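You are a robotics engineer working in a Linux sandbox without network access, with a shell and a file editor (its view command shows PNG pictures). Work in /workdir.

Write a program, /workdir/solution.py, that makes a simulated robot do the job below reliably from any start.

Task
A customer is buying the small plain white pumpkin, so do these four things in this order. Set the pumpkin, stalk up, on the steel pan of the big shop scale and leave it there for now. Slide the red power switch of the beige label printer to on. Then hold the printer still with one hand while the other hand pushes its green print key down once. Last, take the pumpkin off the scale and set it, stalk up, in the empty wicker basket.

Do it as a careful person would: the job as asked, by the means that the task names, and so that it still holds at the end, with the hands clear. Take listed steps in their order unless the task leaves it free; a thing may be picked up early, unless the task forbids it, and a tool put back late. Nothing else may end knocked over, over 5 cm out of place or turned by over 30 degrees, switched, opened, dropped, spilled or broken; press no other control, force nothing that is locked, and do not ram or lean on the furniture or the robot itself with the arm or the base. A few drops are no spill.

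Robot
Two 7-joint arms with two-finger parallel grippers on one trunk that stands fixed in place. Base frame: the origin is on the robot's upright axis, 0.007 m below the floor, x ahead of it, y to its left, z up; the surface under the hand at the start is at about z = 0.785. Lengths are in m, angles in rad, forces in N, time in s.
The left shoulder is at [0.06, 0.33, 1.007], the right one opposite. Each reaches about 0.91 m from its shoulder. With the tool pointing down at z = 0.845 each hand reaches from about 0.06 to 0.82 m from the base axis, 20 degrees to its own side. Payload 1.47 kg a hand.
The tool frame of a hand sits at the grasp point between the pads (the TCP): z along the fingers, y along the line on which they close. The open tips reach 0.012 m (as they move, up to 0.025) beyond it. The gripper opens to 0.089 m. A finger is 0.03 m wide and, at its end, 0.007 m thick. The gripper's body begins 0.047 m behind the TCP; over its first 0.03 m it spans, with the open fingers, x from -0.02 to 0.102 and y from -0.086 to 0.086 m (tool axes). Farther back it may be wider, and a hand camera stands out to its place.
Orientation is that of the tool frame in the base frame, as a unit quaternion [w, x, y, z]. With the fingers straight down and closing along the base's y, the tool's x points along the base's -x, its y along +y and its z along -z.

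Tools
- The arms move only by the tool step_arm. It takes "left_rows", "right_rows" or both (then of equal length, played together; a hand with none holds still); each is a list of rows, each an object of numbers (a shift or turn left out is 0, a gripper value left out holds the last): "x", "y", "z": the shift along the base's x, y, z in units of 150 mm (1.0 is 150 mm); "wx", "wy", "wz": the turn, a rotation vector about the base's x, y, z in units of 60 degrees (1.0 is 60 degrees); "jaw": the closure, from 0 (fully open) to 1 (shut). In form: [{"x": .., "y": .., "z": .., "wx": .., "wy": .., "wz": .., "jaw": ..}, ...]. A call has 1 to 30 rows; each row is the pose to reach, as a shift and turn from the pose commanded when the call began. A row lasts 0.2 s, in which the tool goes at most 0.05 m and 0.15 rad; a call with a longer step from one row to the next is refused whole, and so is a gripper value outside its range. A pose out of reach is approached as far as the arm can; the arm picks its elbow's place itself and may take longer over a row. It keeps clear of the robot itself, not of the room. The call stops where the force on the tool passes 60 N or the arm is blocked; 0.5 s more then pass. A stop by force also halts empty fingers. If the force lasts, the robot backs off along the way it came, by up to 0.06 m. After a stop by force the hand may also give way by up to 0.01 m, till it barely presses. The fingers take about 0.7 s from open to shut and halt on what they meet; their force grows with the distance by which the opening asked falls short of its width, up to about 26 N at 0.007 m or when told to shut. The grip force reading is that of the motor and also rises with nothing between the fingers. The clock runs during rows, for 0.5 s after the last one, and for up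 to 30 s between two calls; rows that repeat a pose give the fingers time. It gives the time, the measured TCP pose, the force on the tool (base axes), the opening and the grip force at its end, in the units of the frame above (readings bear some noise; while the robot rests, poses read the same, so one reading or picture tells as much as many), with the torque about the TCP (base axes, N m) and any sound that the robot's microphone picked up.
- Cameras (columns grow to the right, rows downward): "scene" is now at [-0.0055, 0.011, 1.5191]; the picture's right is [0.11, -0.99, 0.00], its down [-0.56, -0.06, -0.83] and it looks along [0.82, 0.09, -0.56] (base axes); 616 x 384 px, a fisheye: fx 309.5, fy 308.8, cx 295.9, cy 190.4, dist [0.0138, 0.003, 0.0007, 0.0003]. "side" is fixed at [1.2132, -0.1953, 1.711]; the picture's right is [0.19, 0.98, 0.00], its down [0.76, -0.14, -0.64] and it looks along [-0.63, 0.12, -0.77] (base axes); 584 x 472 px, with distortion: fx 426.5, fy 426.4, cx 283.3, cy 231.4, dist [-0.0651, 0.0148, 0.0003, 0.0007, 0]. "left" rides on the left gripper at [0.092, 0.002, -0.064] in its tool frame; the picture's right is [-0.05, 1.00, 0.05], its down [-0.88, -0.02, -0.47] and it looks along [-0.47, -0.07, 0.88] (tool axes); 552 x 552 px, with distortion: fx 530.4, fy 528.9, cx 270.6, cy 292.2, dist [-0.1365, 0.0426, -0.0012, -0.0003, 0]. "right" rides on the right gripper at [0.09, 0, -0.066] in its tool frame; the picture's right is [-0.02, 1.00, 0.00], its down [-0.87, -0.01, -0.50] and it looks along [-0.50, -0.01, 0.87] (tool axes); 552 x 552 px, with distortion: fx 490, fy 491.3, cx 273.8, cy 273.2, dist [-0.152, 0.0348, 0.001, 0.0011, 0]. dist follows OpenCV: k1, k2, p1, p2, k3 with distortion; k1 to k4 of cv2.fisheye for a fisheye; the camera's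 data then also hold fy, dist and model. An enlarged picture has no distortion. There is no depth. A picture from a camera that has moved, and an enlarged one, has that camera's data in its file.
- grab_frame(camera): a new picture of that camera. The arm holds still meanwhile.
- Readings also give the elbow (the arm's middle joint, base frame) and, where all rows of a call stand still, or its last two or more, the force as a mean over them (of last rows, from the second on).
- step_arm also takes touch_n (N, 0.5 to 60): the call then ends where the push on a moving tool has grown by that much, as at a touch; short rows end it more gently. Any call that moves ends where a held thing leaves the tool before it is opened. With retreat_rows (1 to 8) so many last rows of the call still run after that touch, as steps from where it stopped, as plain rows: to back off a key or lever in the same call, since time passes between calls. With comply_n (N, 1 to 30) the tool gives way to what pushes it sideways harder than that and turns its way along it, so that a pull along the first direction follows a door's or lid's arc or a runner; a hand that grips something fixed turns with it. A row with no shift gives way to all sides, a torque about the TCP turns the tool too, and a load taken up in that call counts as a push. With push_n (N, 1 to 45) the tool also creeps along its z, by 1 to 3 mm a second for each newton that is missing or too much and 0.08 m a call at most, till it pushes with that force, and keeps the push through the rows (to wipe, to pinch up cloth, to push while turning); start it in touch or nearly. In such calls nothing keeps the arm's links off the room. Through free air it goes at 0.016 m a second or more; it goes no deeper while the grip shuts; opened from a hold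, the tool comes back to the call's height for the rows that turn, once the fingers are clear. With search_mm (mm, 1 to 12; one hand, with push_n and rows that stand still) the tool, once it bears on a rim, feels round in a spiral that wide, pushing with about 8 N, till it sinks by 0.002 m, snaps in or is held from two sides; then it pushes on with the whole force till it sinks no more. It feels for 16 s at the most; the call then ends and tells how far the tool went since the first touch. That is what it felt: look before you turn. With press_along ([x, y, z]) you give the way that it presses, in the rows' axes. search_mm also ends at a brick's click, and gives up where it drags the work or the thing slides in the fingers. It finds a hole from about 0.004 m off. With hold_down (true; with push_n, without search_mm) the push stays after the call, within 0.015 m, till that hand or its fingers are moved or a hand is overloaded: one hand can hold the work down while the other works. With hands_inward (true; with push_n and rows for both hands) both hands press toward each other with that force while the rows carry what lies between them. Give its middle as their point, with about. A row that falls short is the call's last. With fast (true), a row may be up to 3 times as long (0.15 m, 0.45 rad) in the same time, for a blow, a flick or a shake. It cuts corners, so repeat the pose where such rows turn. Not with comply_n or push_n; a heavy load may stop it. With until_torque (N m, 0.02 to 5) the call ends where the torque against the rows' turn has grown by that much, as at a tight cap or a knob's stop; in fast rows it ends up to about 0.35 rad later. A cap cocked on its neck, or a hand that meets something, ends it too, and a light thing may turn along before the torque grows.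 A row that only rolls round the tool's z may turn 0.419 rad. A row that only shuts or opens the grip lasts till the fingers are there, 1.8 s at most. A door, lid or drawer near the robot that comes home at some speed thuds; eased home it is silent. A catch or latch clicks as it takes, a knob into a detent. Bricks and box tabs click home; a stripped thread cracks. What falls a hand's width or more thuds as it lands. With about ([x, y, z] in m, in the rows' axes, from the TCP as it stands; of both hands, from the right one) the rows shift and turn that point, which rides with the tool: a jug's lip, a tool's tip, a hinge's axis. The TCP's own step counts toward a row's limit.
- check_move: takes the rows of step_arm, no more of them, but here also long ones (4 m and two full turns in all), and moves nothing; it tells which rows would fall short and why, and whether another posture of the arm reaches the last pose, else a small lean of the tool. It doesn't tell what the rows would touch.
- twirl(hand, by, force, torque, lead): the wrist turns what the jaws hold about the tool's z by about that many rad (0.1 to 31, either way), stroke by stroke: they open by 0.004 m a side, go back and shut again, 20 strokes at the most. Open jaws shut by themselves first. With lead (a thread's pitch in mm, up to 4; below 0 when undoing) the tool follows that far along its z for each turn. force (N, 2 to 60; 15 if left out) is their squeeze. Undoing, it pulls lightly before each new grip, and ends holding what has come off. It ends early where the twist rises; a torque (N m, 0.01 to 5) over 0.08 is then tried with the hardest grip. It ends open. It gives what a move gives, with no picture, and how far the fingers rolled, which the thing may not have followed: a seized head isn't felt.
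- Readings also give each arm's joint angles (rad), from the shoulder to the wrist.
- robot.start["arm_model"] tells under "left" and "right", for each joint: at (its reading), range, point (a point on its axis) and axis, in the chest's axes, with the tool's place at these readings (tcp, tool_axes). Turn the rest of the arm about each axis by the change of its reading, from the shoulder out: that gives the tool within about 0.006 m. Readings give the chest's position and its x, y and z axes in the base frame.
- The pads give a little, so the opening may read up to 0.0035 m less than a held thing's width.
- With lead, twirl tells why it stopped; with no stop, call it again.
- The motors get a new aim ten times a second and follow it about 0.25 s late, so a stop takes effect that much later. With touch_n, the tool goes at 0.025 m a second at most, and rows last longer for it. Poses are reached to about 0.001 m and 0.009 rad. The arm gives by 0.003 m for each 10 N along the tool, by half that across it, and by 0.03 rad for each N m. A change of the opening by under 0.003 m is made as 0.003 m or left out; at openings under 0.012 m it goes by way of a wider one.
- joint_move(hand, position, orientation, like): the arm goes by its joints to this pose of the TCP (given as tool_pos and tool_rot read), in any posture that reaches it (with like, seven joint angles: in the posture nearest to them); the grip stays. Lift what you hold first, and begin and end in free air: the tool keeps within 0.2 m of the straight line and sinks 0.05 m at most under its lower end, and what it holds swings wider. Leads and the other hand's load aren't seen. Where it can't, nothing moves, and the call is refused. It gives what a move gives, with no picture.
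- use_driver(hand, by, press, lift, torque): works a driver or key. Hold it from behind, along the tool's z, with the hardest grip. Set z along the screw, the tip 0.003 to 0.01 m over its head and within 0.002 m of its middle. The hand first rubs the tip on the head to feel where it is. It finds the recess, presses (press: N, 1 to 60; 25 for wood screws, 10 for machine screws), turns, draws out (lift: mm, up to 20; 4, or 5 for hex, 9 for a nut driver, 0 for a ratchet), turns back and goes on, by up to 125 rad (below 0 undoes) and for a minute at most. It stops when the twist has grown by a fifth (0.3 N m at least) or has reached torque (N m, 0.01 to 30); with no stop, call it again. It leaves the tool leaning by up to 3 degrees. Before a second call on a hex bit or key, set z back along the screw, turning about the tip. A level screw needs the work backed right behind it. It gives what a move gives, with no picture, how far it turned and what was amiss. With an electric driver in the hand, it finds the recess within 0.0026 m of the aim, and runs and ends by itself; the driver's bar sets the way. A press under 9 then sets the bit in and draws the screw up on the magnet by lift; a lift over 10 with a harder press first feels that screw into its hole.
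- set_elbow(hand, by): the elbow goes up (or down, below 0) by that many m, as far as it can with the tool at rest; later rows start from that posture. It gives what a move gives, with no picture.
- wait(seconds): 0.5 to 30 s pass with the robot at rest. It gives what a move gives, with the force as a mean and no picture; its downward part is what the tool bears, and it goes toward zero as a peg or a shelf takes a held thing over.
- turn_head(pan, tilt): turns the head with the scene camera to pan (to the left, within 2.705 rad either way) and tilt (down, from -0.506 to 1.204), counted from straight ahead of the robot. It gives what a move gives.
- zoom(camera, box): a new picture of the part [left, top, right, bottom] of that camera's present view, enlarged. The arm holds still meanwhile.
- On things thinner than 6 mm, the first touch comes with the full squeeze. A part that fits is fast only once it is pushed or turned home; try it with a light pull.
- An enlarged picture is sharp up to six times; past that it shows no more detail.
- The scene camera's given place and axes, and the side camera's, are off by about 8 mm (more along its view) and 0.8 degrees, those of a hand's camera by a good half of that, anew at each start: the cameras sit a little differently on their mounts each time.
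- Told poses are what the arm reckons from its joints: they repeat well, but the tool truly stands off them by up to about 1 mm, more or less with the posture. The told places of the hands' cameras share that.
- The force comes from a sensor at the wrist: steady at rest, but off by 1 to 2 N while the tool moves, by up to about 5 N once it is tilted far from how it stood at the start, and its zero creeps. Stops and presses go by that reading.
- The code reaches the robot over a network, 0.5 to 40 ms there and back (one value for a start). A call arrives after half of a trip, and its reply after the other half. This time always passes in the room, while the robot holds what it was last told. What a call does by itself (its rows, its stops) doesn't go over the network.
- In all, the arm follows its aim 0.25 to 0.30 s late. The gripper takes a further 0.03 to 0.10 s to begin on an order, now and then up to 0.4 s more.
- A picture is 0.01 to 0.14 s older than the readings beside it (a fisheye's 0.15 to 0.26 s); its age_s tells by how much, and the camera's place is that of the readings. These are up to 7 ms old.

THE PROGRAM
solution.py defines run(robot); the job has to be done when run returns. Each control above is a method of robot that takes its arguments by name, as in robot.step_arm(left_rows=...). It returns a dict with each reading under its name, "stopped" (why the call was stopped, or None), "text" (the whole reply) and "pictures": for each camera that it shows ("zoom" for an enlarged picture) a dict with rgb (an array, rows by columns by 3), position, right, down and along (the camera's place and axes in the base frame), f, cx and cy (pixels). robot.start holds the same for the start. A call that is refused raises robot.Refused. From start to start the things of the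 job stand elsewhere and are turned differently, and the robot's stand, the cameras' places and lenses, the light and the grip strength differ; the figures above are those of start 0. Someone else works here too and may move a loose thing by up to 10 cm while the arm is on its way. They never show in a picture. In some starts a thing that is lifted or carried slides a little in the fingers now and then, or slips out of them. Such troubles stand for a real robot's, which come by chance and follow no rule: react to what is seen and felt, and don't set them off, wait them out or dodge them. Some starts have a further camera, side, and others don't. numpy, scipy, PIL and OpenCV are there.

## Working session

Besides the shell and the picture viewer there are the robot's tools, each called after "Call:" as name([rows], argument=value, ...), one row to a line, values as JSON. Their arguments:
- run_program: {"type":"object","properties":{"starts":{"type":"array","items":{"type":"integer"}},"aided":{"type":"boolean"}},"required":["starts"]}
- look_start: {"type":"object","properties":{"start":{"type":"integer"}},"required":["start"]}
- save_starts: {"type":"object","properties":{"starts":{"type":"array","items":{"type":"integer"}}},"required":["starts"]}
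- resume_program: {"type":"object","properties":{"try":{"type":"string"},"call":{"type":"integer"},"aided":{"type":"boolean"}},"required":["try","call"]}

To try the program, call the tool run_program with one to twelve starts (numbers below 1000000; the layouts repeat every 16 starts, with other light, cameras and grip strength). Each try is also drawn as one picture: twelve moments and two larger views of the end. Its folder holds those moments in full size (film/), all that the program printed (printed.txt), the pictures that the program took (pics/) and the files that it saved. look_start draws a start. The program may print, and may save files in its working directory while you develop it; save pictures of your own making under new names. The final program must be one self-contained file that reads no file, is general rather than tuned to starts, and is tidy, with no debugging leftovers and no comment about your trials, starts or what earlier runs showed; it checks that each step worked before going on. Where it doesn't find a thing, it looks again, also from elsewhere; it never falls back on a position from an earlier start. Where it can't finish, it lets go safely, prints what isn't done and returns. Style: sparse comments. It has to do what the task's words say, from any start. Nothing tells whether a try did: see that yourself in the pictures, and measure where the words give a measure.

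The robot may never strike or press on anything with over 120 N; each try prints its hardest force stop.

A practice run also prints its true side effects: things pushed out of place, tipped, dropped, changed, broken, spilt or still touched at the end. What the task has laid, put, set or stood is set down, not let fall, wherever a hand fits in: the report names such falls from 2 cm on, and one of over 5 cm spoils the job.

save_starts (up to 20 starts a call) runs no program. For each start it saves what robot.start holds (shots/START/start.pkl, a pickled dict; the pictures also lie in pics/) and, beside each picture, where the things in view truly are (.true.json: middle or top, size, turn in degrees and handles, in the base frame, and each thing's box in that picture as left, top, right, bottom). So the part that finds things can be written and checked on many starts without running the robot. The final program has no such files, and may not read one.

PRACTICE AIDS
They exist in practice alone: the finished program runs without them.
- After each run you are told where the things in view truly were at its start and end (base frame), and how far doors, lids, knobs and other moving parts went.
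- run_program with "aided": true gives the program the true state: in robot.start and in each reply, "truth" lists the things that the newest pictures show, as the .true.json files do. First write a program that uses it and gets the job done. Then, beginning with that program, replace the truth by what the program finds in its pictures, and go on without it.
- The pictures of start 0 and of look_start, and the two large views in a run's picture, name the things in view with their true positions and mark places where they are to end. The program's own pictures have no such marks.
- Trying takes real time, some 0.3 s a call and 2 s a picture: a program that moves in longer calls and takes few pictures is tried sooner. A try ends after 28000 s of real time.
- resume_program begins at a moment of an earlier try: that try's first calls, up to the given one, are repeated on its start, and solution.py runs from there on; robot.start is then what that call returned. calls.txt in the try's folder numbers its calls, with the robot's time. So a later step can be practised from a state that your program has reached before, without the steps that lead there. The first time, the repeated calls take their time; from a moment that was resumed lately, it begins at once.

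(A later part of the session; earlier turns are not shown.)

View /workdir/dev/m_scene0.png

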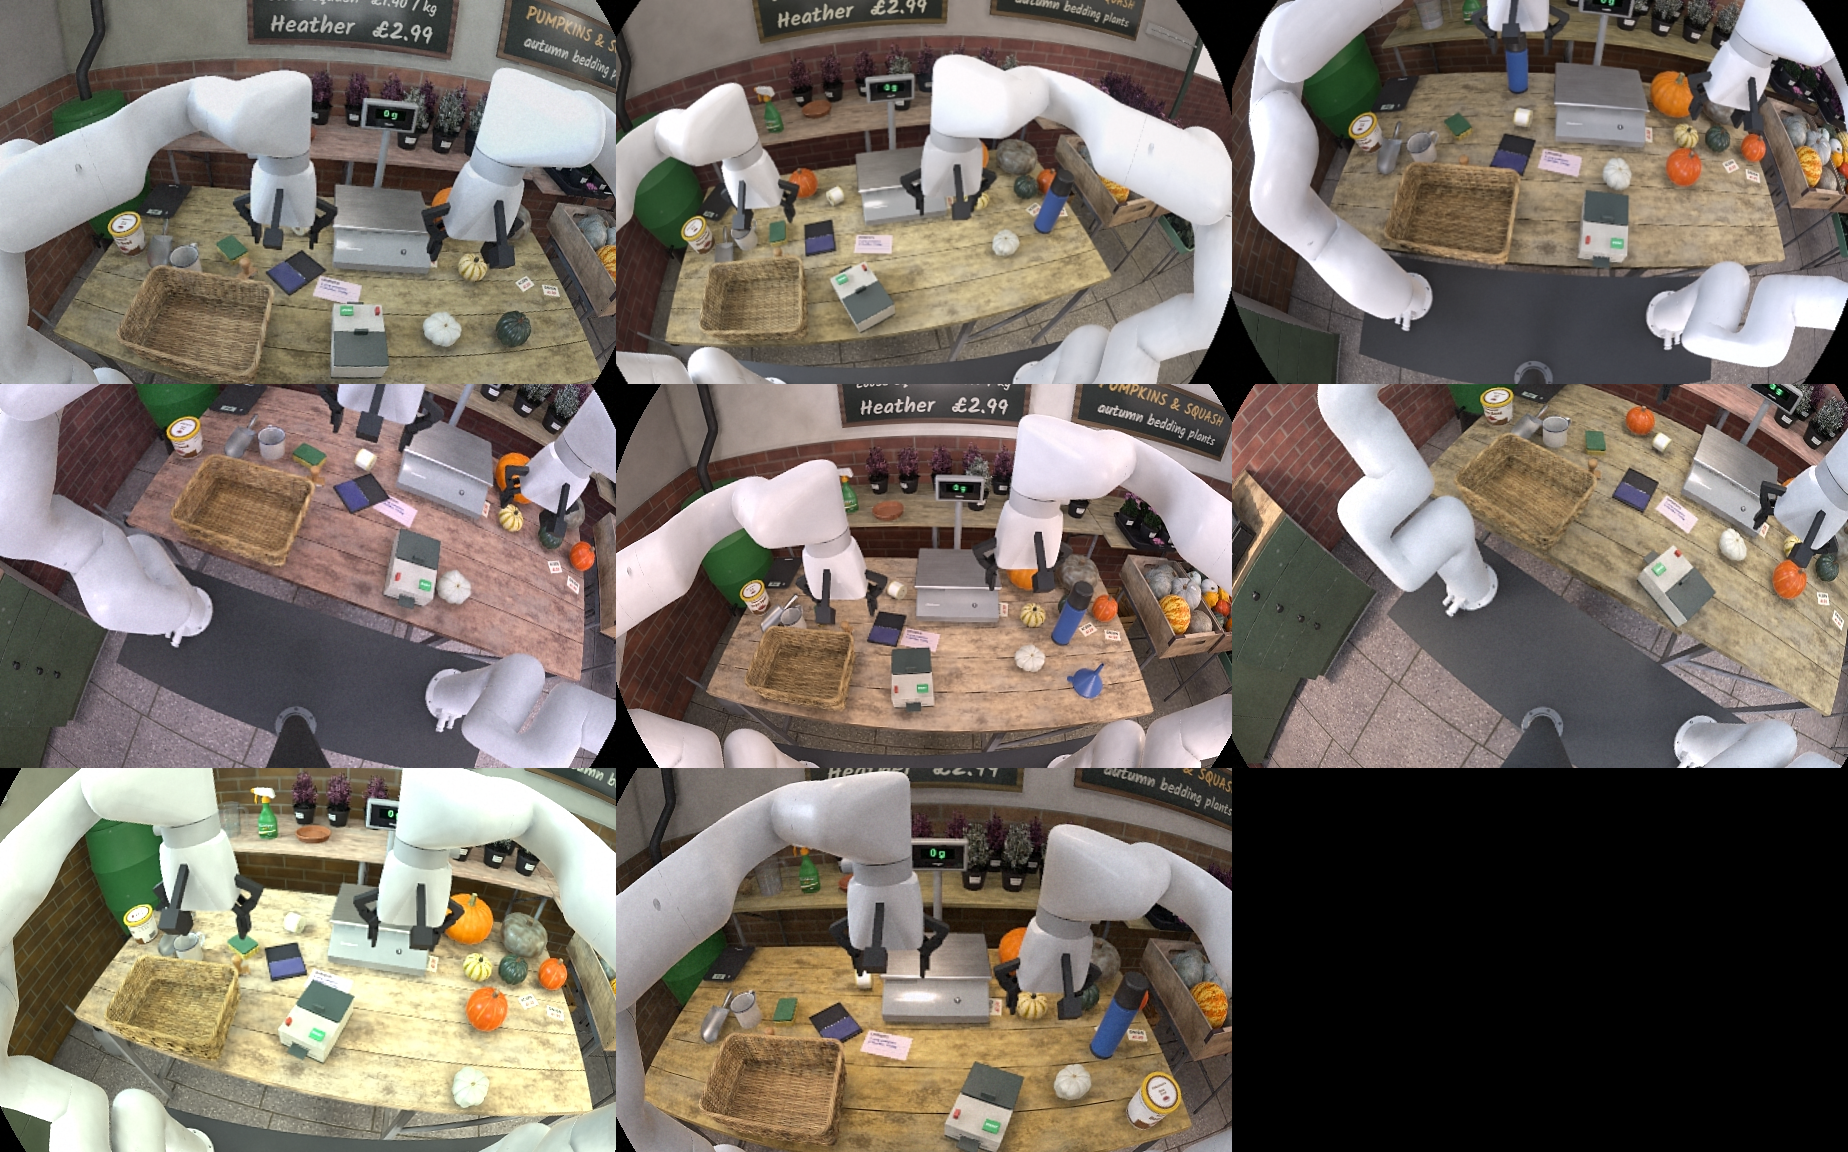

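View /workdir/dev/m_side0.png

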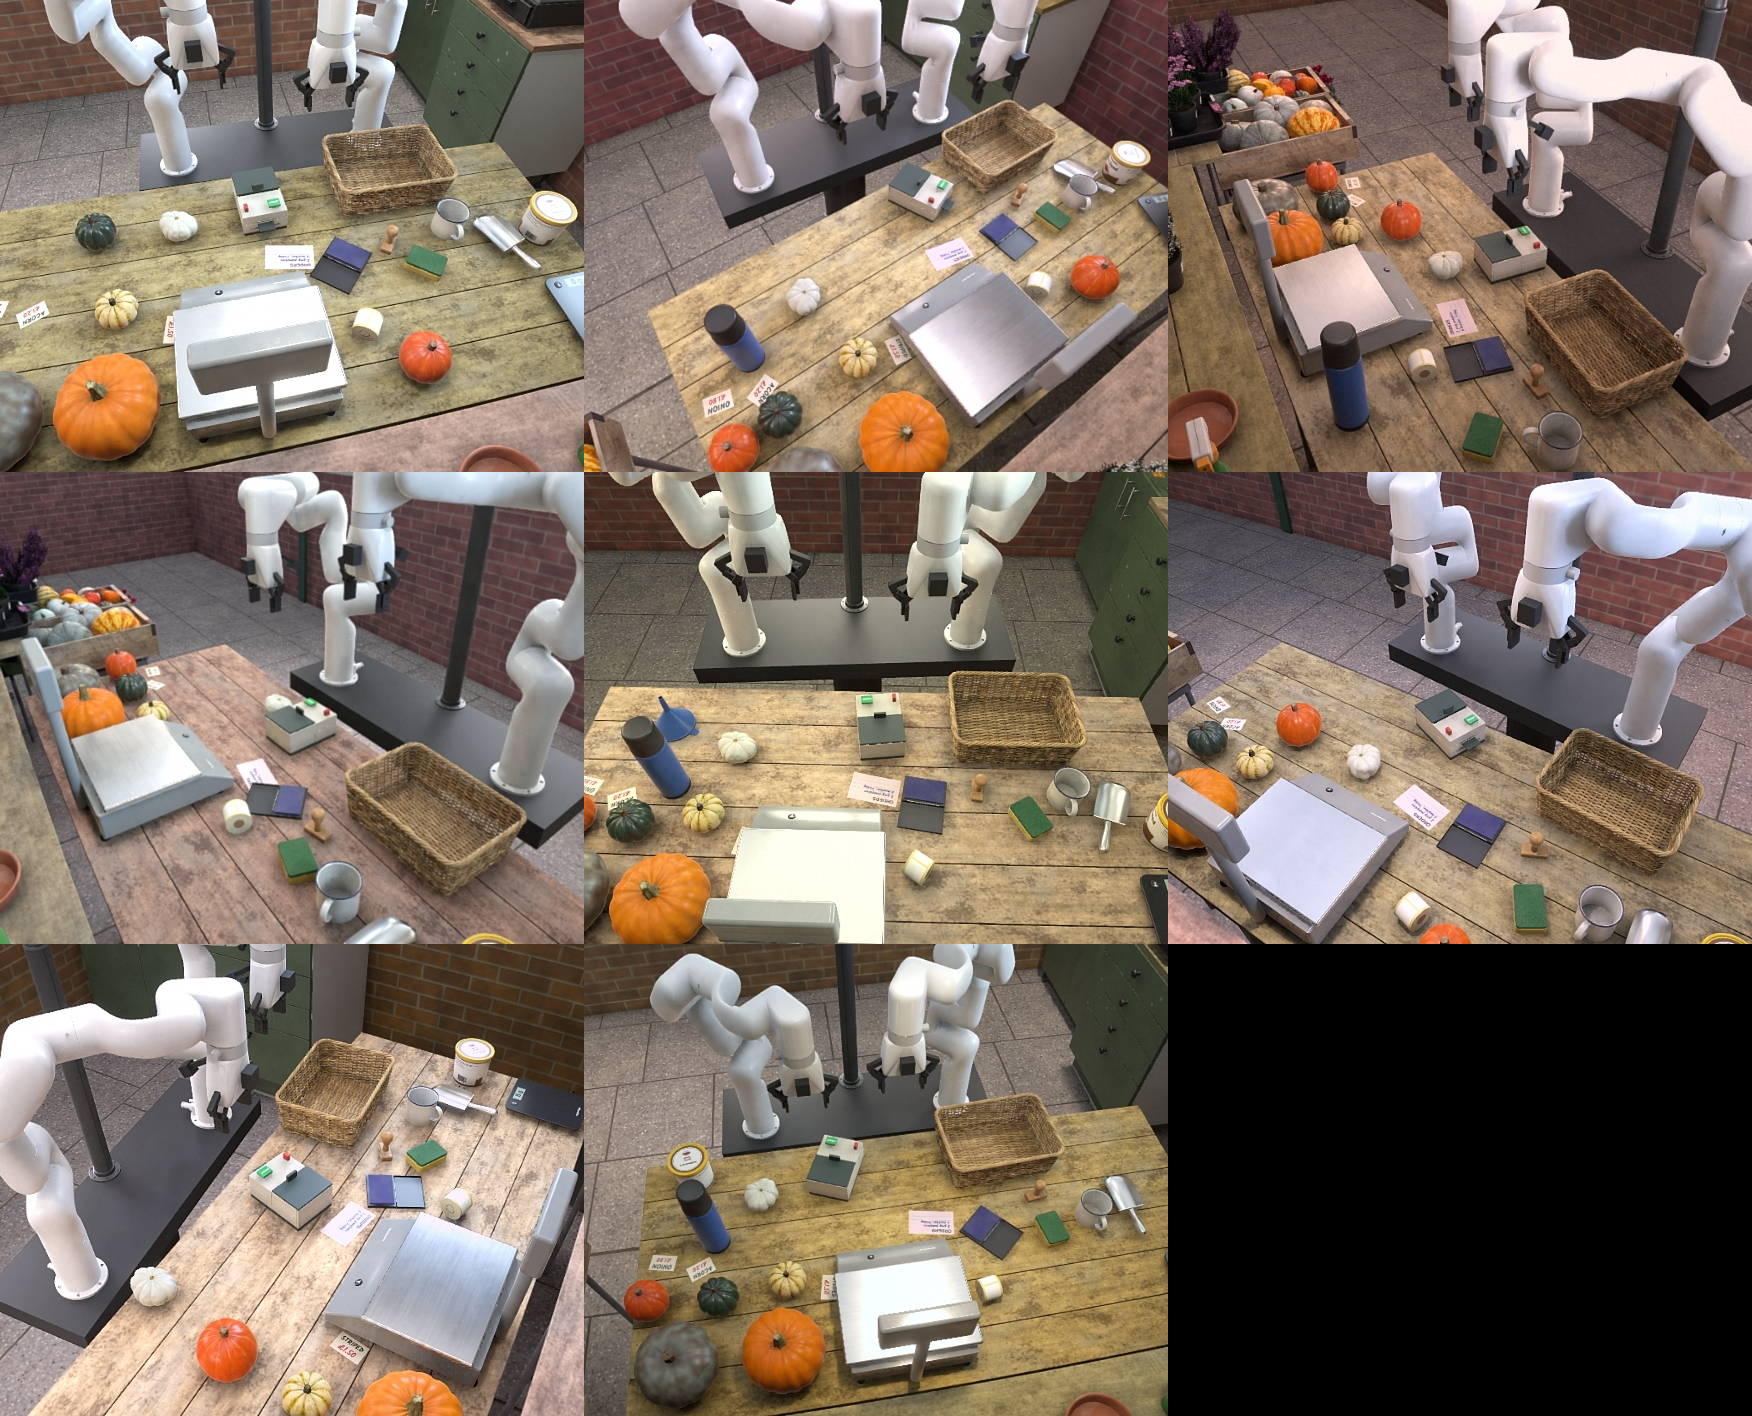

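View /workdir/dev/m_side1.png

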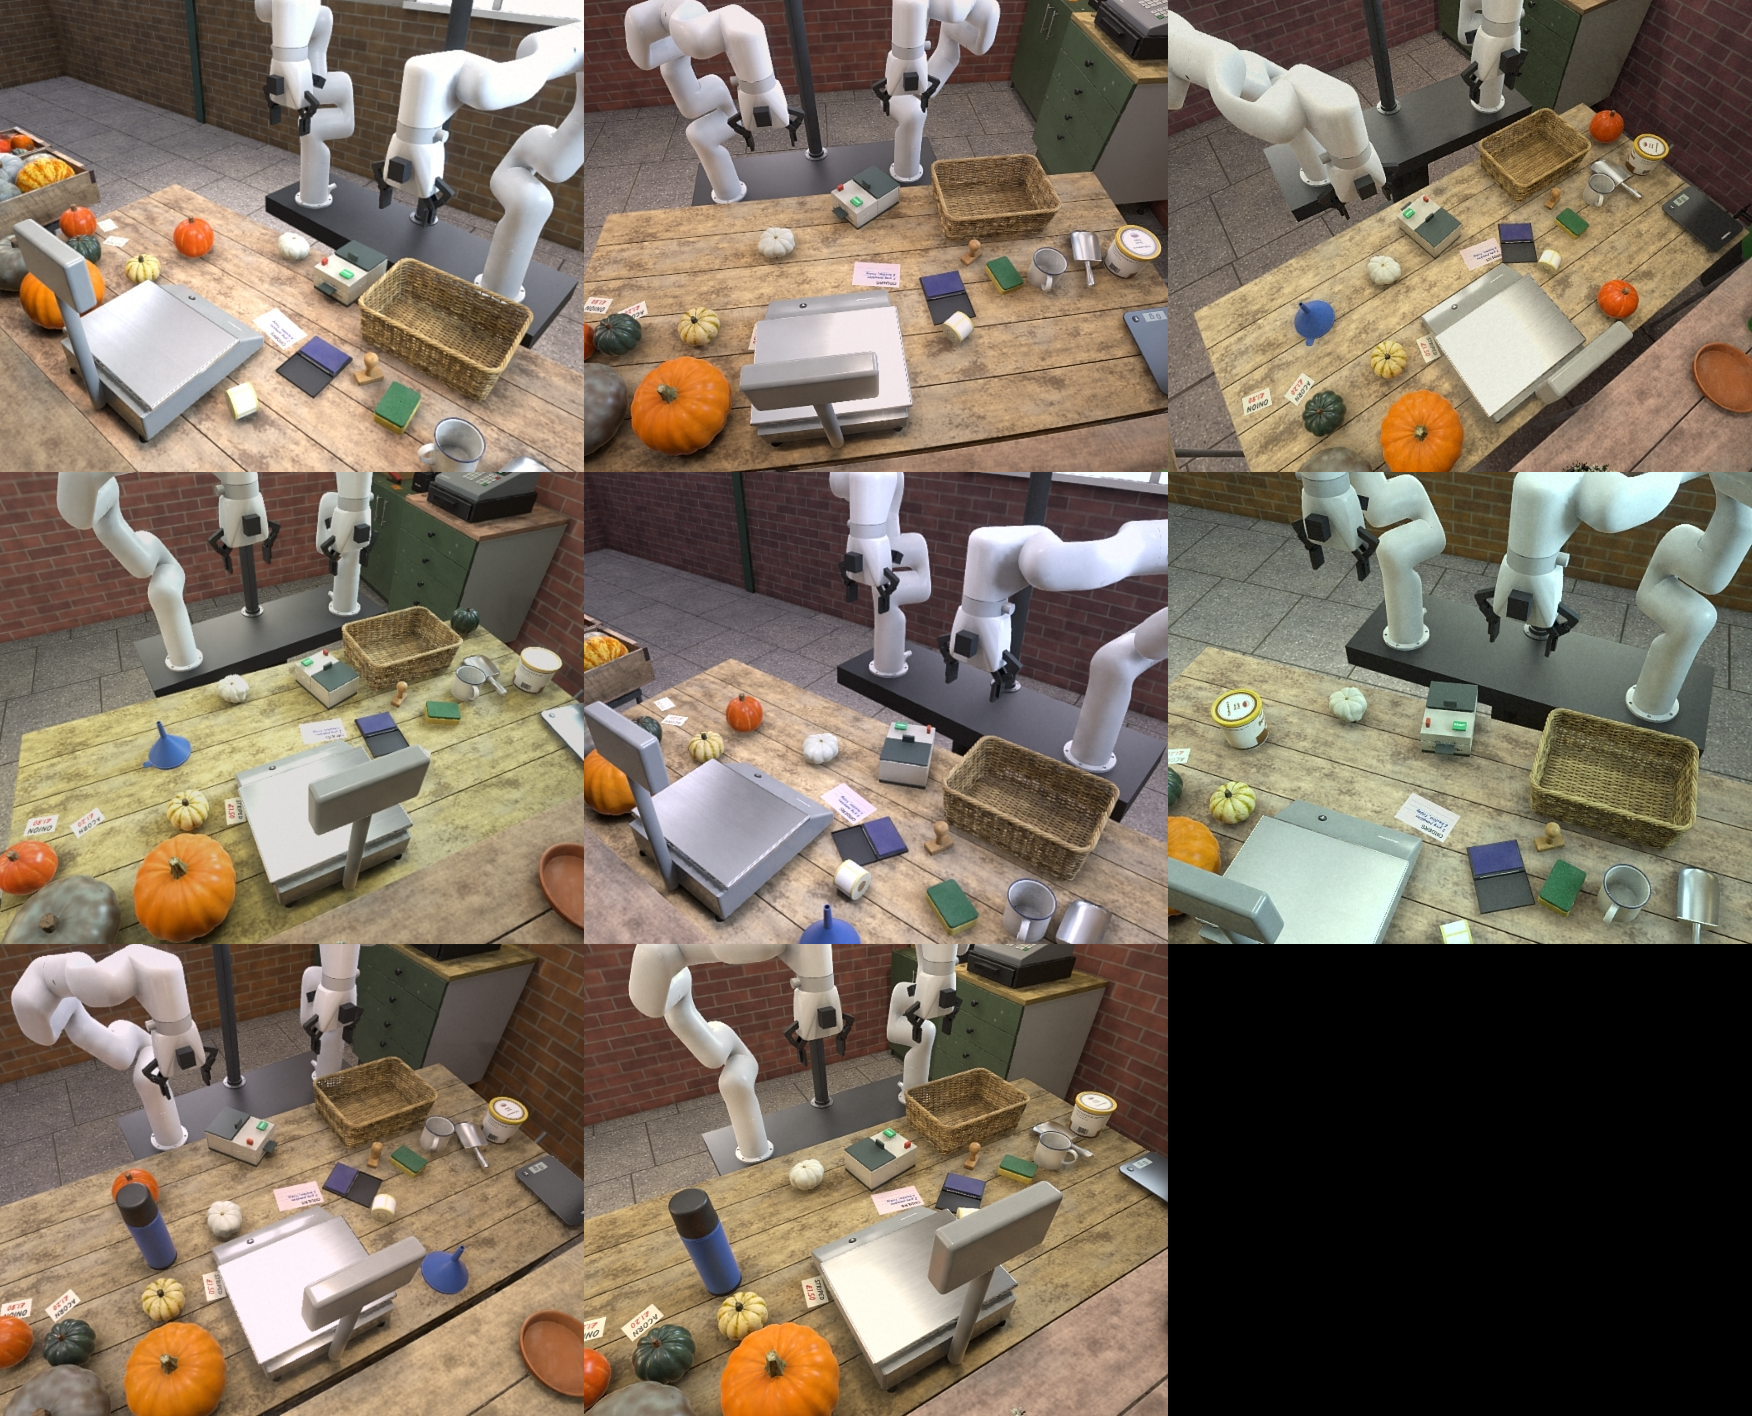

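```bash
cd /workdir && cat > dev/base.py <<'E'
import numpy as np, cv2, pickle, json
from scipy.spatial.transform import Rotation as Rot

DOWN = np.diag([-1.0, 1.0, -1.0])
def rz(a): return Rot.from_rotvec([0,0,a]).as_matrix()
def rv(v): return Rot.from_rotvec(v).as_matrix()
def unit(v):
    v=np.asarray(v,float); return v/np.linalg.norm(v)
def q2m(q): return Rot.from_quat([q[1],q[2],q[3],q[0]]).as_matrix()
def m2q(m):
    x,y,z,w=Rot.from_matrix(m).as_quat(); return [float(w),float(x),float(y),float(z)]

class Bot:
    def __init__(s, robot):
        s.r=robot; s.last=robot.start
        s.T={}
        s.note(robot.start)
    def note(s,rep):
        if 'left_tool_pos' in rep: s.last=rep
        t=rep.get('truth')
        if t:
            if isinstance(t,dict): t=t.get('things',t)
            for x in t: s.T[x['name']]=x
        return rep
    def pose(s,h): return np.array(s.last[h+'_tool_pos']), q2m(s.last[h+'_tool_rot'])
    def rows(s,h,p,R=None,jaw=None,step=0.04,astep=0.13,n=None):
        p0,R0=s.pose(h)
        d=np.asarray(p,float)-p0
        w=np.zeros(3) if R is None else Rot.from_matrix(R@R0.T).as_rotvec()
        n=n or int(max(1,np.ceil(np.linalg.norm(d)/step),np.ceil(np.linalg.norm(w)/astep)))
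        out=[]
        for i in range(1,n+1):
            a=d*i/n/0.15; b=w*i/n/(np.pi/3)
            row=dict(zip(('x','y','z','wx','wy','wz'),map(float,[*a,*b])))
            if jaw is not None: row['jaw']=jaw
            out.append(row)
        return out
    def go(s,h,p,R=None,jaw=None,step=0.04,astep=0.13,**kw):
        while True:
            rows=s.rows(h,p,R,jaw,step,astep)
            rep=s.note(s.r.step_arm(**{h+'_rows':rows[:30]},**kw))
            if len(rows)<=30 or rep['stopped']: break
        e=np.linalg.norm(s.pose(h)[0]-p)
        print('go',h,np.round(p,3),'err %.4f'%e,'F',rep[h+'_force'],'w',rep[h+'_width'],'stop',rep['stopped'])
        return rep
    def jaw(s,h,j,n=1):
        rep=s.note(s.r.step_arm(**{h+'_rows':[{'jaw':j}]*n}))
        print('jaw',h,j,'w',rep[h+'_width'],'gf',rep[h+'_grip_force'],'F',rep[h+'_force'],rep['stopped'])
        return rep
def project(c,P):
    P=np.atleast_2d(P)-c['position']
    q=np.stack([P@c['right'],P@c['down'],P@c['along']],-1)
    K=np.array([[c['f'],0,c['cx']],[0,c.get('fy',c['f']),c['cy']],[0,0,1]],float)
    if c.get('model')=='fisheye':
        return cv2.fisheye.projectPoints(q[None],np.zeros(3),np.zeros(3),K,np.array(c['dist'],float))[0][0]
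    return cv2.projectPoints(q,np.zeros(3),np.zeros(3),K,np.array(c.get('dist',[0]*5),float))[0][:,0]
E
cat dev/base.py > solution.py; cat >> solution.py <<'E'
def run(robot):
    b=Bot(robot)
    print(type(robot.start.get('truth')), [m for m in dir(robot) if not m.startswith('_')])
    c=np.array(b.T['white pumpkin']['centre'])
    rep=b.go('right',c+[0.02,0,0.15],DOWN)
    print(rep['text']); print(rep.keys(), rep['pictures'].keys())
    rep=robot.grab_frame(camera='right'); print(rep['text'], rep.keys())
    # camera straight down
    R=rv([0,np.radians(29),0])@DOWN
    camoff=np.array([0.09,0,-0.066])
    b.go('right',c+[0,0,0.22]-R@camoff,R)
    robot.grab_frame(camera='right')
    R=rv([0,np.radians(-35),0])@DOWN
    b.go('right',c+[-0.04,0,0.14],R)
    b.go('right',c+[-0.04,0,0.10],R)
    robot.grab_frame(camera='right')
    b.go('right',c+[0,0,0.22],DOWN)
    s=np.array(b.T['power switch of the label printer']['centre']); k=np.array(b.T['print key']['centre'])
    b.go('right',(s+k)/2+[0.0,0,0.12],DOWN)
    robot.grab_frame(camera='right')
    b.go('right',(s+k)/2+[0.0,0,0.10],rz(np.pi/2)@DOWN)
    robot.grab_frame(camera='right')
    b.go('right',(s+k)/2+[0.0,0,0.10],rz(np.pi*0.95)@DOWN)
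    robot.grab_frame(camera='right')
    rep=b.jaw('right',1)
    print(rep['text'])
    robot.grab_frame(camera='right')
    cam=robot.start['pictures']['side']
    for P,w in ((c,35),((s+k)/2,50),(b.pose('right')[0],60)):
        u,v=project(cam,P)[0]
        rep=robot.zoom(camera='side',box=[int(u-w),int(v-w),int(u+w),int(v+w)])
    print(rep['text'], {k:(v if k!='rgb' else v.shape) for k,v in rep['pictures']['zoom'].items()})
E
```

```text
(no output)
```

Call:
run_program(starts=[0], aided=true)

```text
start 0: the program ran to its end; ended at 16 s after 19 calls; force stops 0; side effects: none; picture: runs/002_start0/film.png
truly, at the start (base frame, m): white pumpkin middle [0.413, -0.33, 0.818], turned -29.0 degrees; shop scale pan top [0.831, -0.178, 0.893], turned -90.0 degrees; power switch of the label printer middle [0.428, -0.141, 0.872], slid to 0.0 (shut 0.0, open 0.016); label printer middle [0.38, -0.098, 0.824], turned 93.0 degrees; print key middle [0.423, -0.065, 0.871], slid to -0.0 (shut 0.0, open 0.004); basket top [0.335, 0.287, 0.794], turned 90.0 degrees; lid of the label printer middle [0.326, -0.101, 0.867], turned to -0.0 degrees (shut 0.0, open 105.0); wicker basket middle [0.335, 0.287, 0.847], turned 90.0 degrees; ink pad middle [0.574, 0.108, 0.793], turned -132.0 degrees; rubber stamp middle [0.563, 0.227, 0.825], turned -35.0 degrees; order card middle [0.548, -0.047, 0.786], turned -101.0 degrees; lid of the ink pad middle [0.629, 0.059, 0.787], turned to 180.0 degrees (shut 0.0, open 180.0)
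truly, at the end (base frame, m): white pumpkin middle [0.413, -0.33, 0.818], turned -29.0 degrees; power switch of the label printer middle [0.428, -0.141, 0.872], slid to 0.0 (shut 0.0, open 0.016); label printer middle [0.38, -0.098, 0.824], turned 93.0 degrees; print key middle [0.423, -0.065, 0.871], slid to -0.0 (shut 0.0, open 0.004); basket top [0.335, 0.287, 0.794], turned 90.0 degrees; lid of the label printer middle [0.326, -0.101, 0.867], turned to -0.0 degrees (shut 0.0, open 105.0); order card middle [0.548, -0.047, 0.786], turned -101.0 degrees; shop scale tare button middle [0.664, -0.24, 0.851], slid to -0.0 (shut 0.0, open 0.002); ink pad middle [0.574, 0.108, 0.793], turned -132.0 degrees; lid of the ink pad middle [0.629, 0.059, 0.787], turned to 180.0 degrees (shut 0.0, open 180.0); wicker basket middle [0.335, 0.287, 0.847], turned 90.0 degrees; rubber stamp middle [0.563, 0.227, 0.825], turned -35.0 degrees; shop scale middle [0.81, -0.178, 1.001], turned -90.0 degrees; price ticket middle [0.704, -0.358, 0.786], turned -10.0 degrees; full label roll middle [0.794, 0.087, 0.816], turned -34.0 degrees
truly, parts that move: power switch of the label printer slides from 0 (shut) to 16 (open) mm: 0 at the start, 0 to 0 on the way, 0 at the end; print key slides from 0 (shut) to 4 (open) mm: -0 at the start, -0 to -0 on the way, -0 at the end; lid of the label printer turns from 0 (shut) to 105 (open) degrees: -0 at the start, -0 to -0 on the way, -0 at the end; lid of the ink pad turns from 0 (shut) to 180 (open) degrees: 180 at the start, 180 to 180 on the way, 180 at the end; shop scale tare button slides from 0 (shut) to 2 (open) mm: -0 at the start, -0 to -0 on the way, -0 at the end
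the tool's z of: [6.109, -0.873]
chest position: [0.0002, -0.0001, 1.0073]
chest axes: [[1.0, 0.0, -0.0001], [0.0, 1.0, 0.0], [0.0001, 0.0, 1.0]]
head pan, tilt: [0.113, 0.597]
dict_keys(['stopped', 'text', 'clock', 'left_tool_pos', 'left_tool_rot', 'left_force', 'left_torque', 'left_width', 'left_grip_force', 'left_joint angles', 'left_elbow', 'right_tool_pos', 'right_tool_rot', 'right_force', 'right_torque', 'right_width', 'right_grip_force', 'right_joint angles', 'right_elbow', "right joints allow a turn about the tool's z of", 'chest position', 'chest axes', 'head pan, tilt', 'truth', 'pictures']) dict_keys([])
taken dict_keys(['stopped', 'text', 'taken', 'truth', 'pictures'])
go right [ 0.46  -0.33   0.937] err 0.0008 F [0.5, 0.0, 0.2] w 0.0888 stop None
go right [ 0.373 -0.33   0.958] err 0.0010 F [-0.4, -1.2, -0.2] w 0.0888 stop None
go right [ 0.373 -0.33   0.918] err 0.0007 F [-0.1, -1.1, 0.6] w 0.0888 stop None
go right [ 0.413 -0.33   1.038] err 0.0008 F [0.1, -0.6, -0.1] w 0.0888 stop None
go right [ 0.426 -0.103  0.991] err 0.0009 F [0.6, -0.7, 0.2] w 0.0888 stop None
go right [ 0.426 -0.103  0.971] err 0.0011 F [0.0, -0.4, 0.3] w 0.0888 stop None
go right [ 0.426 -0.103  0.971] err 0.0011 F [0.1, -0.5, 0.3] w 0.0888 stop None
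jaw right 1 w 0.0 gf 21.1 F [-0.1, -0.5, 0.2] None
clock: 15.5
left_tool_pos: [0.3839, 0.0776, 1.1429]
left_tool_rot: [0.0, -0.001, 1.0, -0.001]
left_force: [0.0, -0.2, 0.0]
left_mean force: [0.08, -0.23, -0.09]
left_torque: [0.03, -0.01, -0.01]
left_width: 0.0888
left_grip_force: 0.0
left_joint angles: [0.714, -0.199, -0.045, 1.747, -0.009, 1.592, -2.471]
left_elbow: [0.057, 0.3361, 1.3049]
right_tool_pos: [0.425, -0.1039, 0.9721]
right_tool_rot: [-0.002, -0.678, 0.735, 0.001]
right_force: [-0.1, -0.5, 0.2]
right_mean force: [-0.04, -0.38, 0.19]
right_torque: [0.05, -0.01, 0.01]
right_width: 0.0
right_grip_force: 21.1
right_joint angles: [2.843, -1.922, -0.691, 2.021, -1.553, 2.501, -3.063]
right_elbow: [0.346, -0.383, 0.9441]
right joints allow a turn about the tool's z of: [6.109, 0.0]
chest position: [0.0001, -0.0001, 1.0073]
chest axes: [[1.0, 0.0, 0.0], [0.0, 1.0, 0.0], [0.0, 0.0, 1.0]]
head pan, tilt: [0.113, 0.597]
3.93 times; it has an f, cx and cy of its own {'position': array([ 1.2132, -0.1953,  1.711 ]), 'right': array([0.1864, 0.9825, 0.    ]), 'down': array([ 0.7557, -0.1434, -0.639 ]), 'along': array([-0.6278,  0.1191, -0.7692]), 'f': 1676.0, 'cx': 384.4, 'cy': 452.9, 'age_s': 0.096, 'rgb': (475, 584, 3)}
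```

```bash
cd /workdir; ls runs runs/*/ runs/*/pics runs/*/film; cat runs/002_start0/calls.txt | cut -c1-200; head -30 runs/002_start0/printed.txt
cat > dev/mont.py <<'E'
import sys
from PIL import Image, ImageDraw
out=sys.argv[1]; cols=int(sys.argv[2]); fs=sys.argv[3:]
ims=[Image.open(f).convert('RGB') for f in fs]
w=max(i.width for i in ims); h=max(i.height for i in ims)
rows=(len(ims)+cols-1)//cols
M=Image.new('RGB',(w*cols,h*rows))
for k,i in enumerate(ims):
    ImageDraw.Draw(i).text((3,3),'/'.join(fs[k].split('/')[-3:]),fill=(255,255,0))
    M.paste(i,(w*(k%cols),h*(k//cols)))
if M.width>1900: M=M.resize((1900,int(M.height*1900/M.width)),Image.LANCZOS)
M.save(out)
E
python3 dev/mont.py dev/m.png 4 $(ls runs/002_start0/pics/*.png | grep -v /000_)
```

```text
runs:
002_start0

runs/002_start0/:
calls.txt
film
film.png
pics
printed.txt
solution.py

runs/002_start0/film:
00_0s.png
01_0s.png
02_6s.png
03_6s.png
04_6s.png
05_6s.png
06_13s.png
07_13s.png
08_13s.png
09_13s.png
10_16s.png
11_16s.png

runs/002_start0/pics:
000_left.json
000_left.png
000_right.json
000_right.png
000_scene.json
000_scene.png
000_side.json
000_side.png
002_right.json
002_right.png
004_right.json
004_right.png
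008_right.json
008_right.png
011_right.json
011_right.png
014_right.json
014_right.png
016_right.json
016_right.png
018_right.json
018_right.png
019_zoom.json
019_zoom.png
020_zoom.json
020_zoom.png
021_zoom.json
021_zoom.png
1 2.0 s step_arm
2 2.0 s grab_frame
3 3.4 s step_arm
4 3.4 s grab_frame
5 5.7 s step_arm
6 6.7 s step_arm
7 6.7 s grab_frame
8 8.2 s step_arm
9 10.0 s step_arm
10 10.0 s grab_frame
11 13.3 s step_arm
12 13.4 s grab_frame
13 14.1 s step_arm
14 14.1 s grab_frame
15 15.5 s step_arm
16 15.5 s grab_frame
17 15.5 s zoom
18 15.5 s zoom
19 15.6 s zoom
<class 'list'> ['Refused', 'start']
go right [ 0.433 -0.33   0.968] err 0.0004 F [0.4, -0.6, 0.2] w 0.0888 stop None
clock: 2.0
left_tool_pos: [0.3839, 0.0775, 1.1429]
left_tool_rot: [0.0, -0.001, 1.0, -0.001]
left_force: [0.3, -0.1, -0.3]
left_torque: [0.02, 0.04, -0.01]
left_width: 0.0888
left_grip_force: 0.1
left_joint angles: [0.714, -0.199, -0.044, 1.747, -0.009, 1.592, -2.47]
left_elbow: [0.057, 0.3359, 1.3049]
right_tool_pos: [0.433, -0.3303, 0.9677]
right_tool_rot: [-0.003, -0.001, 1.0, 0.0]
right_force: [0.4, -0.6, 0.2]
right_torque: [0.08, 0.06, 0.01]
right_width: 0.0888
right_grip_force: 0.1
right_joint angles: [1.175, -0.649, -0.993, 2.328, -0.559, 1.264, -2.662]
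right_elbow: [0.0411, -0.4892, 1.258]
right joints allow a turn about the tool's z of: [6.109, -0.873]
chest position: [0.0002, -0.0001, 1.0073]
chest axes: [[1.0, 0.0, -0.0001], [0.0, 1.0, 0.0], [0.0001, 0.0, 1.0]]
head pan, tilt: [0.113, 0.597]
dict_keys(['stopped', 'text', 'clock', 'left_tool_pos', 'left_tool_rot', 'left_force', 'left_torque', 'left_width', 'left_grip_force', 'left_joint angles', 'left_elbow', 'right_tool_pos', 'right_tool_rot', 'right_force', 'right_torque', 'right_width', 'right_grip_force', 'right_joint angles', 'right_elbow', "right joints allow a turn about the tool's z of", 'chest position', 'chest axes', 'head pan, tilt', 'truth', 'pictures']) dict_keys([])
taken dict_keys(['stopped', 'text', 'taken', 'truth', 'pictures'])
go right [ 0.46  -0.33   0.937] err 0.0008 F [0.5, 0.0, 0.2] w 0.0888 stop None
go right [ 0.373 -0.33   0.958] err 0.0010 F [-0.4, -1.2, -0.2] w 0.0888 stop None
go right [ 0.373 -0.33   0.918] err 0.0007 F [-0.1, -1.1, 0.6] w 0.0888 stop None
go right [ 0.413 -0.33   1.038] err 0.0008 F [0.1, -0.6, -0.1] w 0.0888 stop None
go right [ 0.426 -0.103  0.991] err 0.0009 F [0.6, -0.7, 0.2] w 0.0888 stop None
```

View /workdir/dev/m.png

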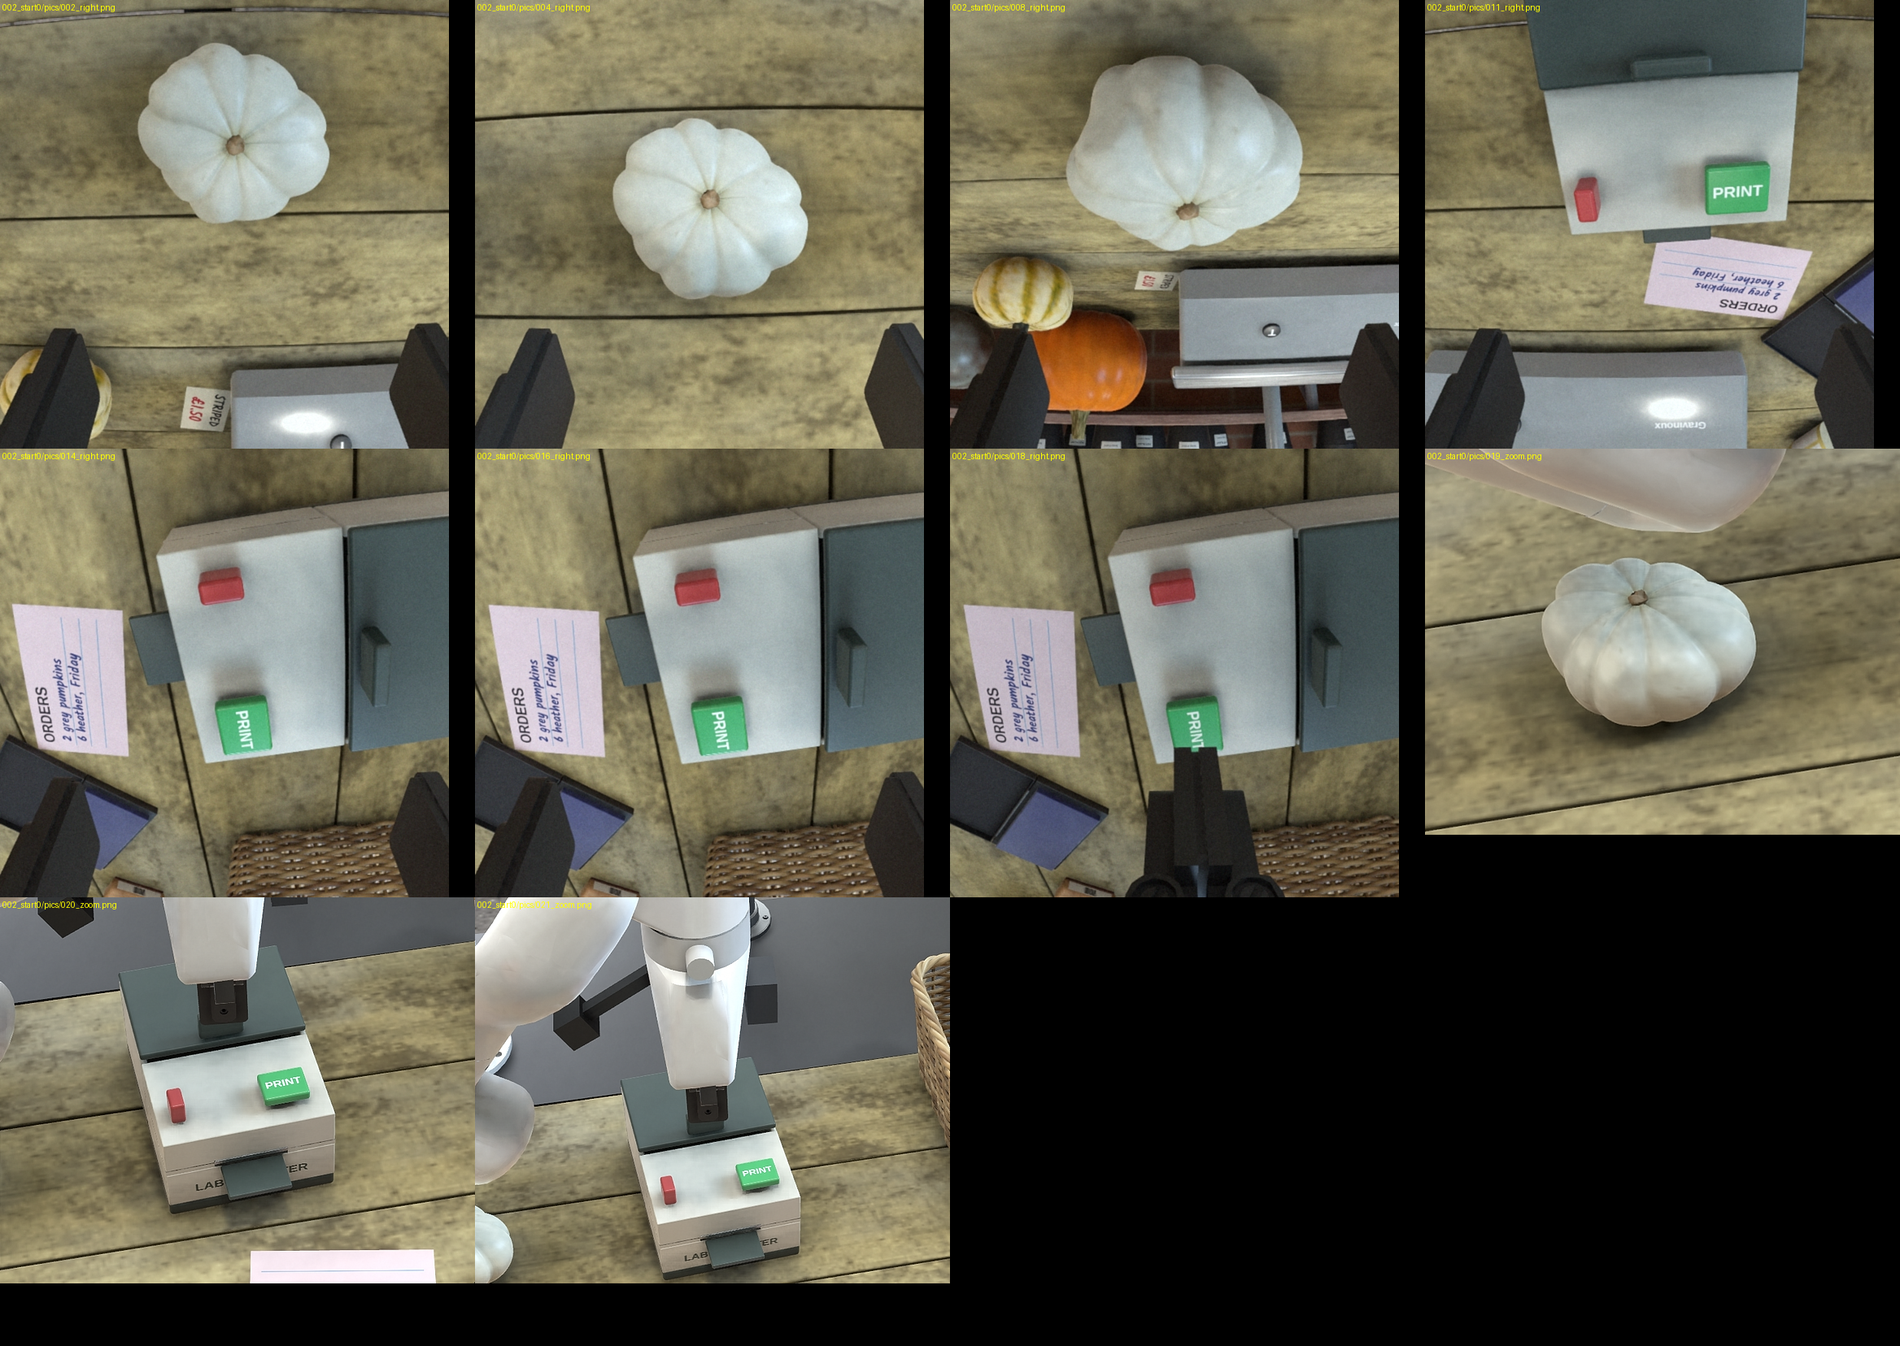

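```bash
cd /workdir && cat > dev/io_.py <<'E'
import json, numpy as np, cv2
def load(f):
    c=json.load(open(f.replace('.png','.json')))
    for k in ('position','right','down','along','dist'):
        if k in c: c[k]=np.array(c[k],float)
    c['rgb']=cv2.imread(f)[...,::-1].copy()
    return c
def rays(c,uv):
    uv=np.asarray(uv,float).reshape(-1,1,2)
    K=np.array([[c['f'],0,c['cx']],[0,c.get('fy',c['f']),c['cy']],[0,0,1]],float)
    if c.get('model')=='fisheye': n=cv2.fisheye.undistortPoints(uv,K,c['dist'])[:,0]
    else: n=cv2.undistortPointsIter(uv,K,np.array(c.get('dist',[0]*5),float),None,None,(3,30,1e-6))[:,0]
    return n[:,:1]*c['right']+n[:,1:]*c['down']+c['along']
def onplane(c,uv,z):
    d=rays(c,uv); return c['position']+d*((z-c['position'][2])/d[:,2])[:,None]
E
cat > dev/t1.py <<'E'
from io_ import *
c=load('/workdir/runs/002_start0/pics/004_right.png')
lab=cv2.cvtColor(cv2.GaussianBlur(c['rgb'],(0,0),1),cv2.COLOR_RGB2LAB).astype(int)
m=((lab[...,2]<140)&(lab[...,0]>95)).astype(np.uint8)
m=cv2.morphologyEx(m,cv2.MORPH_OPEN,np.ones((5,5)))
cs,_=cv2.findContours(m,cv2.RETR_EXTERNAL,cv2.CHAIN_APPROX_NONE); k=max(cs,key=cv2.contourArea)[:,0]
P=onplane(c,k,0.822)[:,:2]
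print(P.mean(0))
for a in range(-90,90,6):
    u=np.array([np.cos(np.radians(a)),np.sin(np.radians(a))]); v=np.array([-u[1],u[0]])
    s=(P-P.mean(0))@u; t=(P-P.mean(0))@v
    print(a,'%.4f'%np.ptp(s),[ '%.4f'%np.ptp(s[abs(t-o)<0.015]) for o in (-0.02,-0.01,0,0.01,0.02)])
im=c['rgb'].copy(); cv2.drawContours(im,[k],0,(255,0,0),1); cv2.imwrite('/workdir/dev/m.png',cv2.resize(im[100:420,130:450,::-1],None,fx=3,fy=3))
E
cd dev; python3 t1.py
```

```text
[ 0.40941208 -0.32698733]
-90 0.1061 ['0.1027', '0.1052', '0.1061', '0.1057', '0.1031']
-84 0.1042 ['0.1019', '0.1024', '0.1042', '0.1036', '0.1001']
-78 0.1016 ['0.0993', '0.1015', '0.1015', '0.1001', '0.0961']
-72 0.0996 ['0.0952', '0.0993', '0.0996', '0.0979', '0.0964']
-66 0.0969 ['0.0911', '0.0962', '0.0967', '0.0961', '0.0961']
-60 0.0954 ['0.0884', '0.0935', '0.0954', '0.0954', '0.0952']
-54 0.0942 ['0.0898', '0.0913', '0.0941', '0.0942', '0.0930']
-48 0.0920 ['0.0913', '0.0913', '0.0915', '0.0920', '0.0918']
-42 0.0932 ['0.0910', '0.0912', '0.0932', '0.0932', '0.0921']
-36 0.0951 ['0.0910', '0.0938', '0.0951', '0.0951', '0.0938']
-30 0.0961 ['0.0906', '0.0956', '0.0961', '0.0961', '0.0951']
-24 0.0971 ['0.0933', '0.0967', '0.0971', '0.0971', '0.0965']
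-18 0.0975 ['0.0957', '0.0975', '0.0975', '0.0975', '0.0967']
-12 0.0986 ['0.0980', '0.0986', '0.0986', '0.0971', '0.0956']
-6 0.0994 ['0.0992', '0.0994', '0.0994', '0.0983', '0.0935']
0 0.0993 ['0.0993', '0.0993', '0.0993', '0.0988', '0.0939']
6 0.1000 ['0.0994', '0.0994', '0.1000', '0.0998', '0.0972']
12 0.1014 ['0.0988', '0.1014', '0.1011', '0.1011', '0.0996']
18 0.1042 ['0.1021', '0.1042', '0.1040', '0.1018', '0.1015']
24 0.1064 ['0.1049', '0.1064', '0.1064', '0.1034', '0.1020']
30 0.1077 ['0.1069', '0.1077', '0.1077', '0.1066', '0.1020']
36 0.1081 ['0.1060', '0.1081', '0.1081', '0.1081', '0.1041']
42 0.1092 ['0.1061', '0.1077', '0.1092', '0.1092', '0.1080']
48 0.1100 ['0.1043', '0.1083', '0.1100', '0.1100', '0.1100']
54 0.1107 ['0.1008', '0.1101', '0.1107', '0.1107', '0.1104']
60 0.1108 ['0.1051', '0.1093', '0.1108', '0.1108', '0.1107']
66 0.1099 ['0.1079', '0.1091', '0.1099', '0.1099', '0.1094']
72 0.1095 ['0.1086', '0.1095', '0.1095', '0.1095', '0.1070']
78 0.1090 ['0.1077', '0.1090', '0.1090', '0.1089', '0.1065']
84 0.1080 ['0.1060', '0.1078', '0.1080', '0.1078', '0.1032']
```

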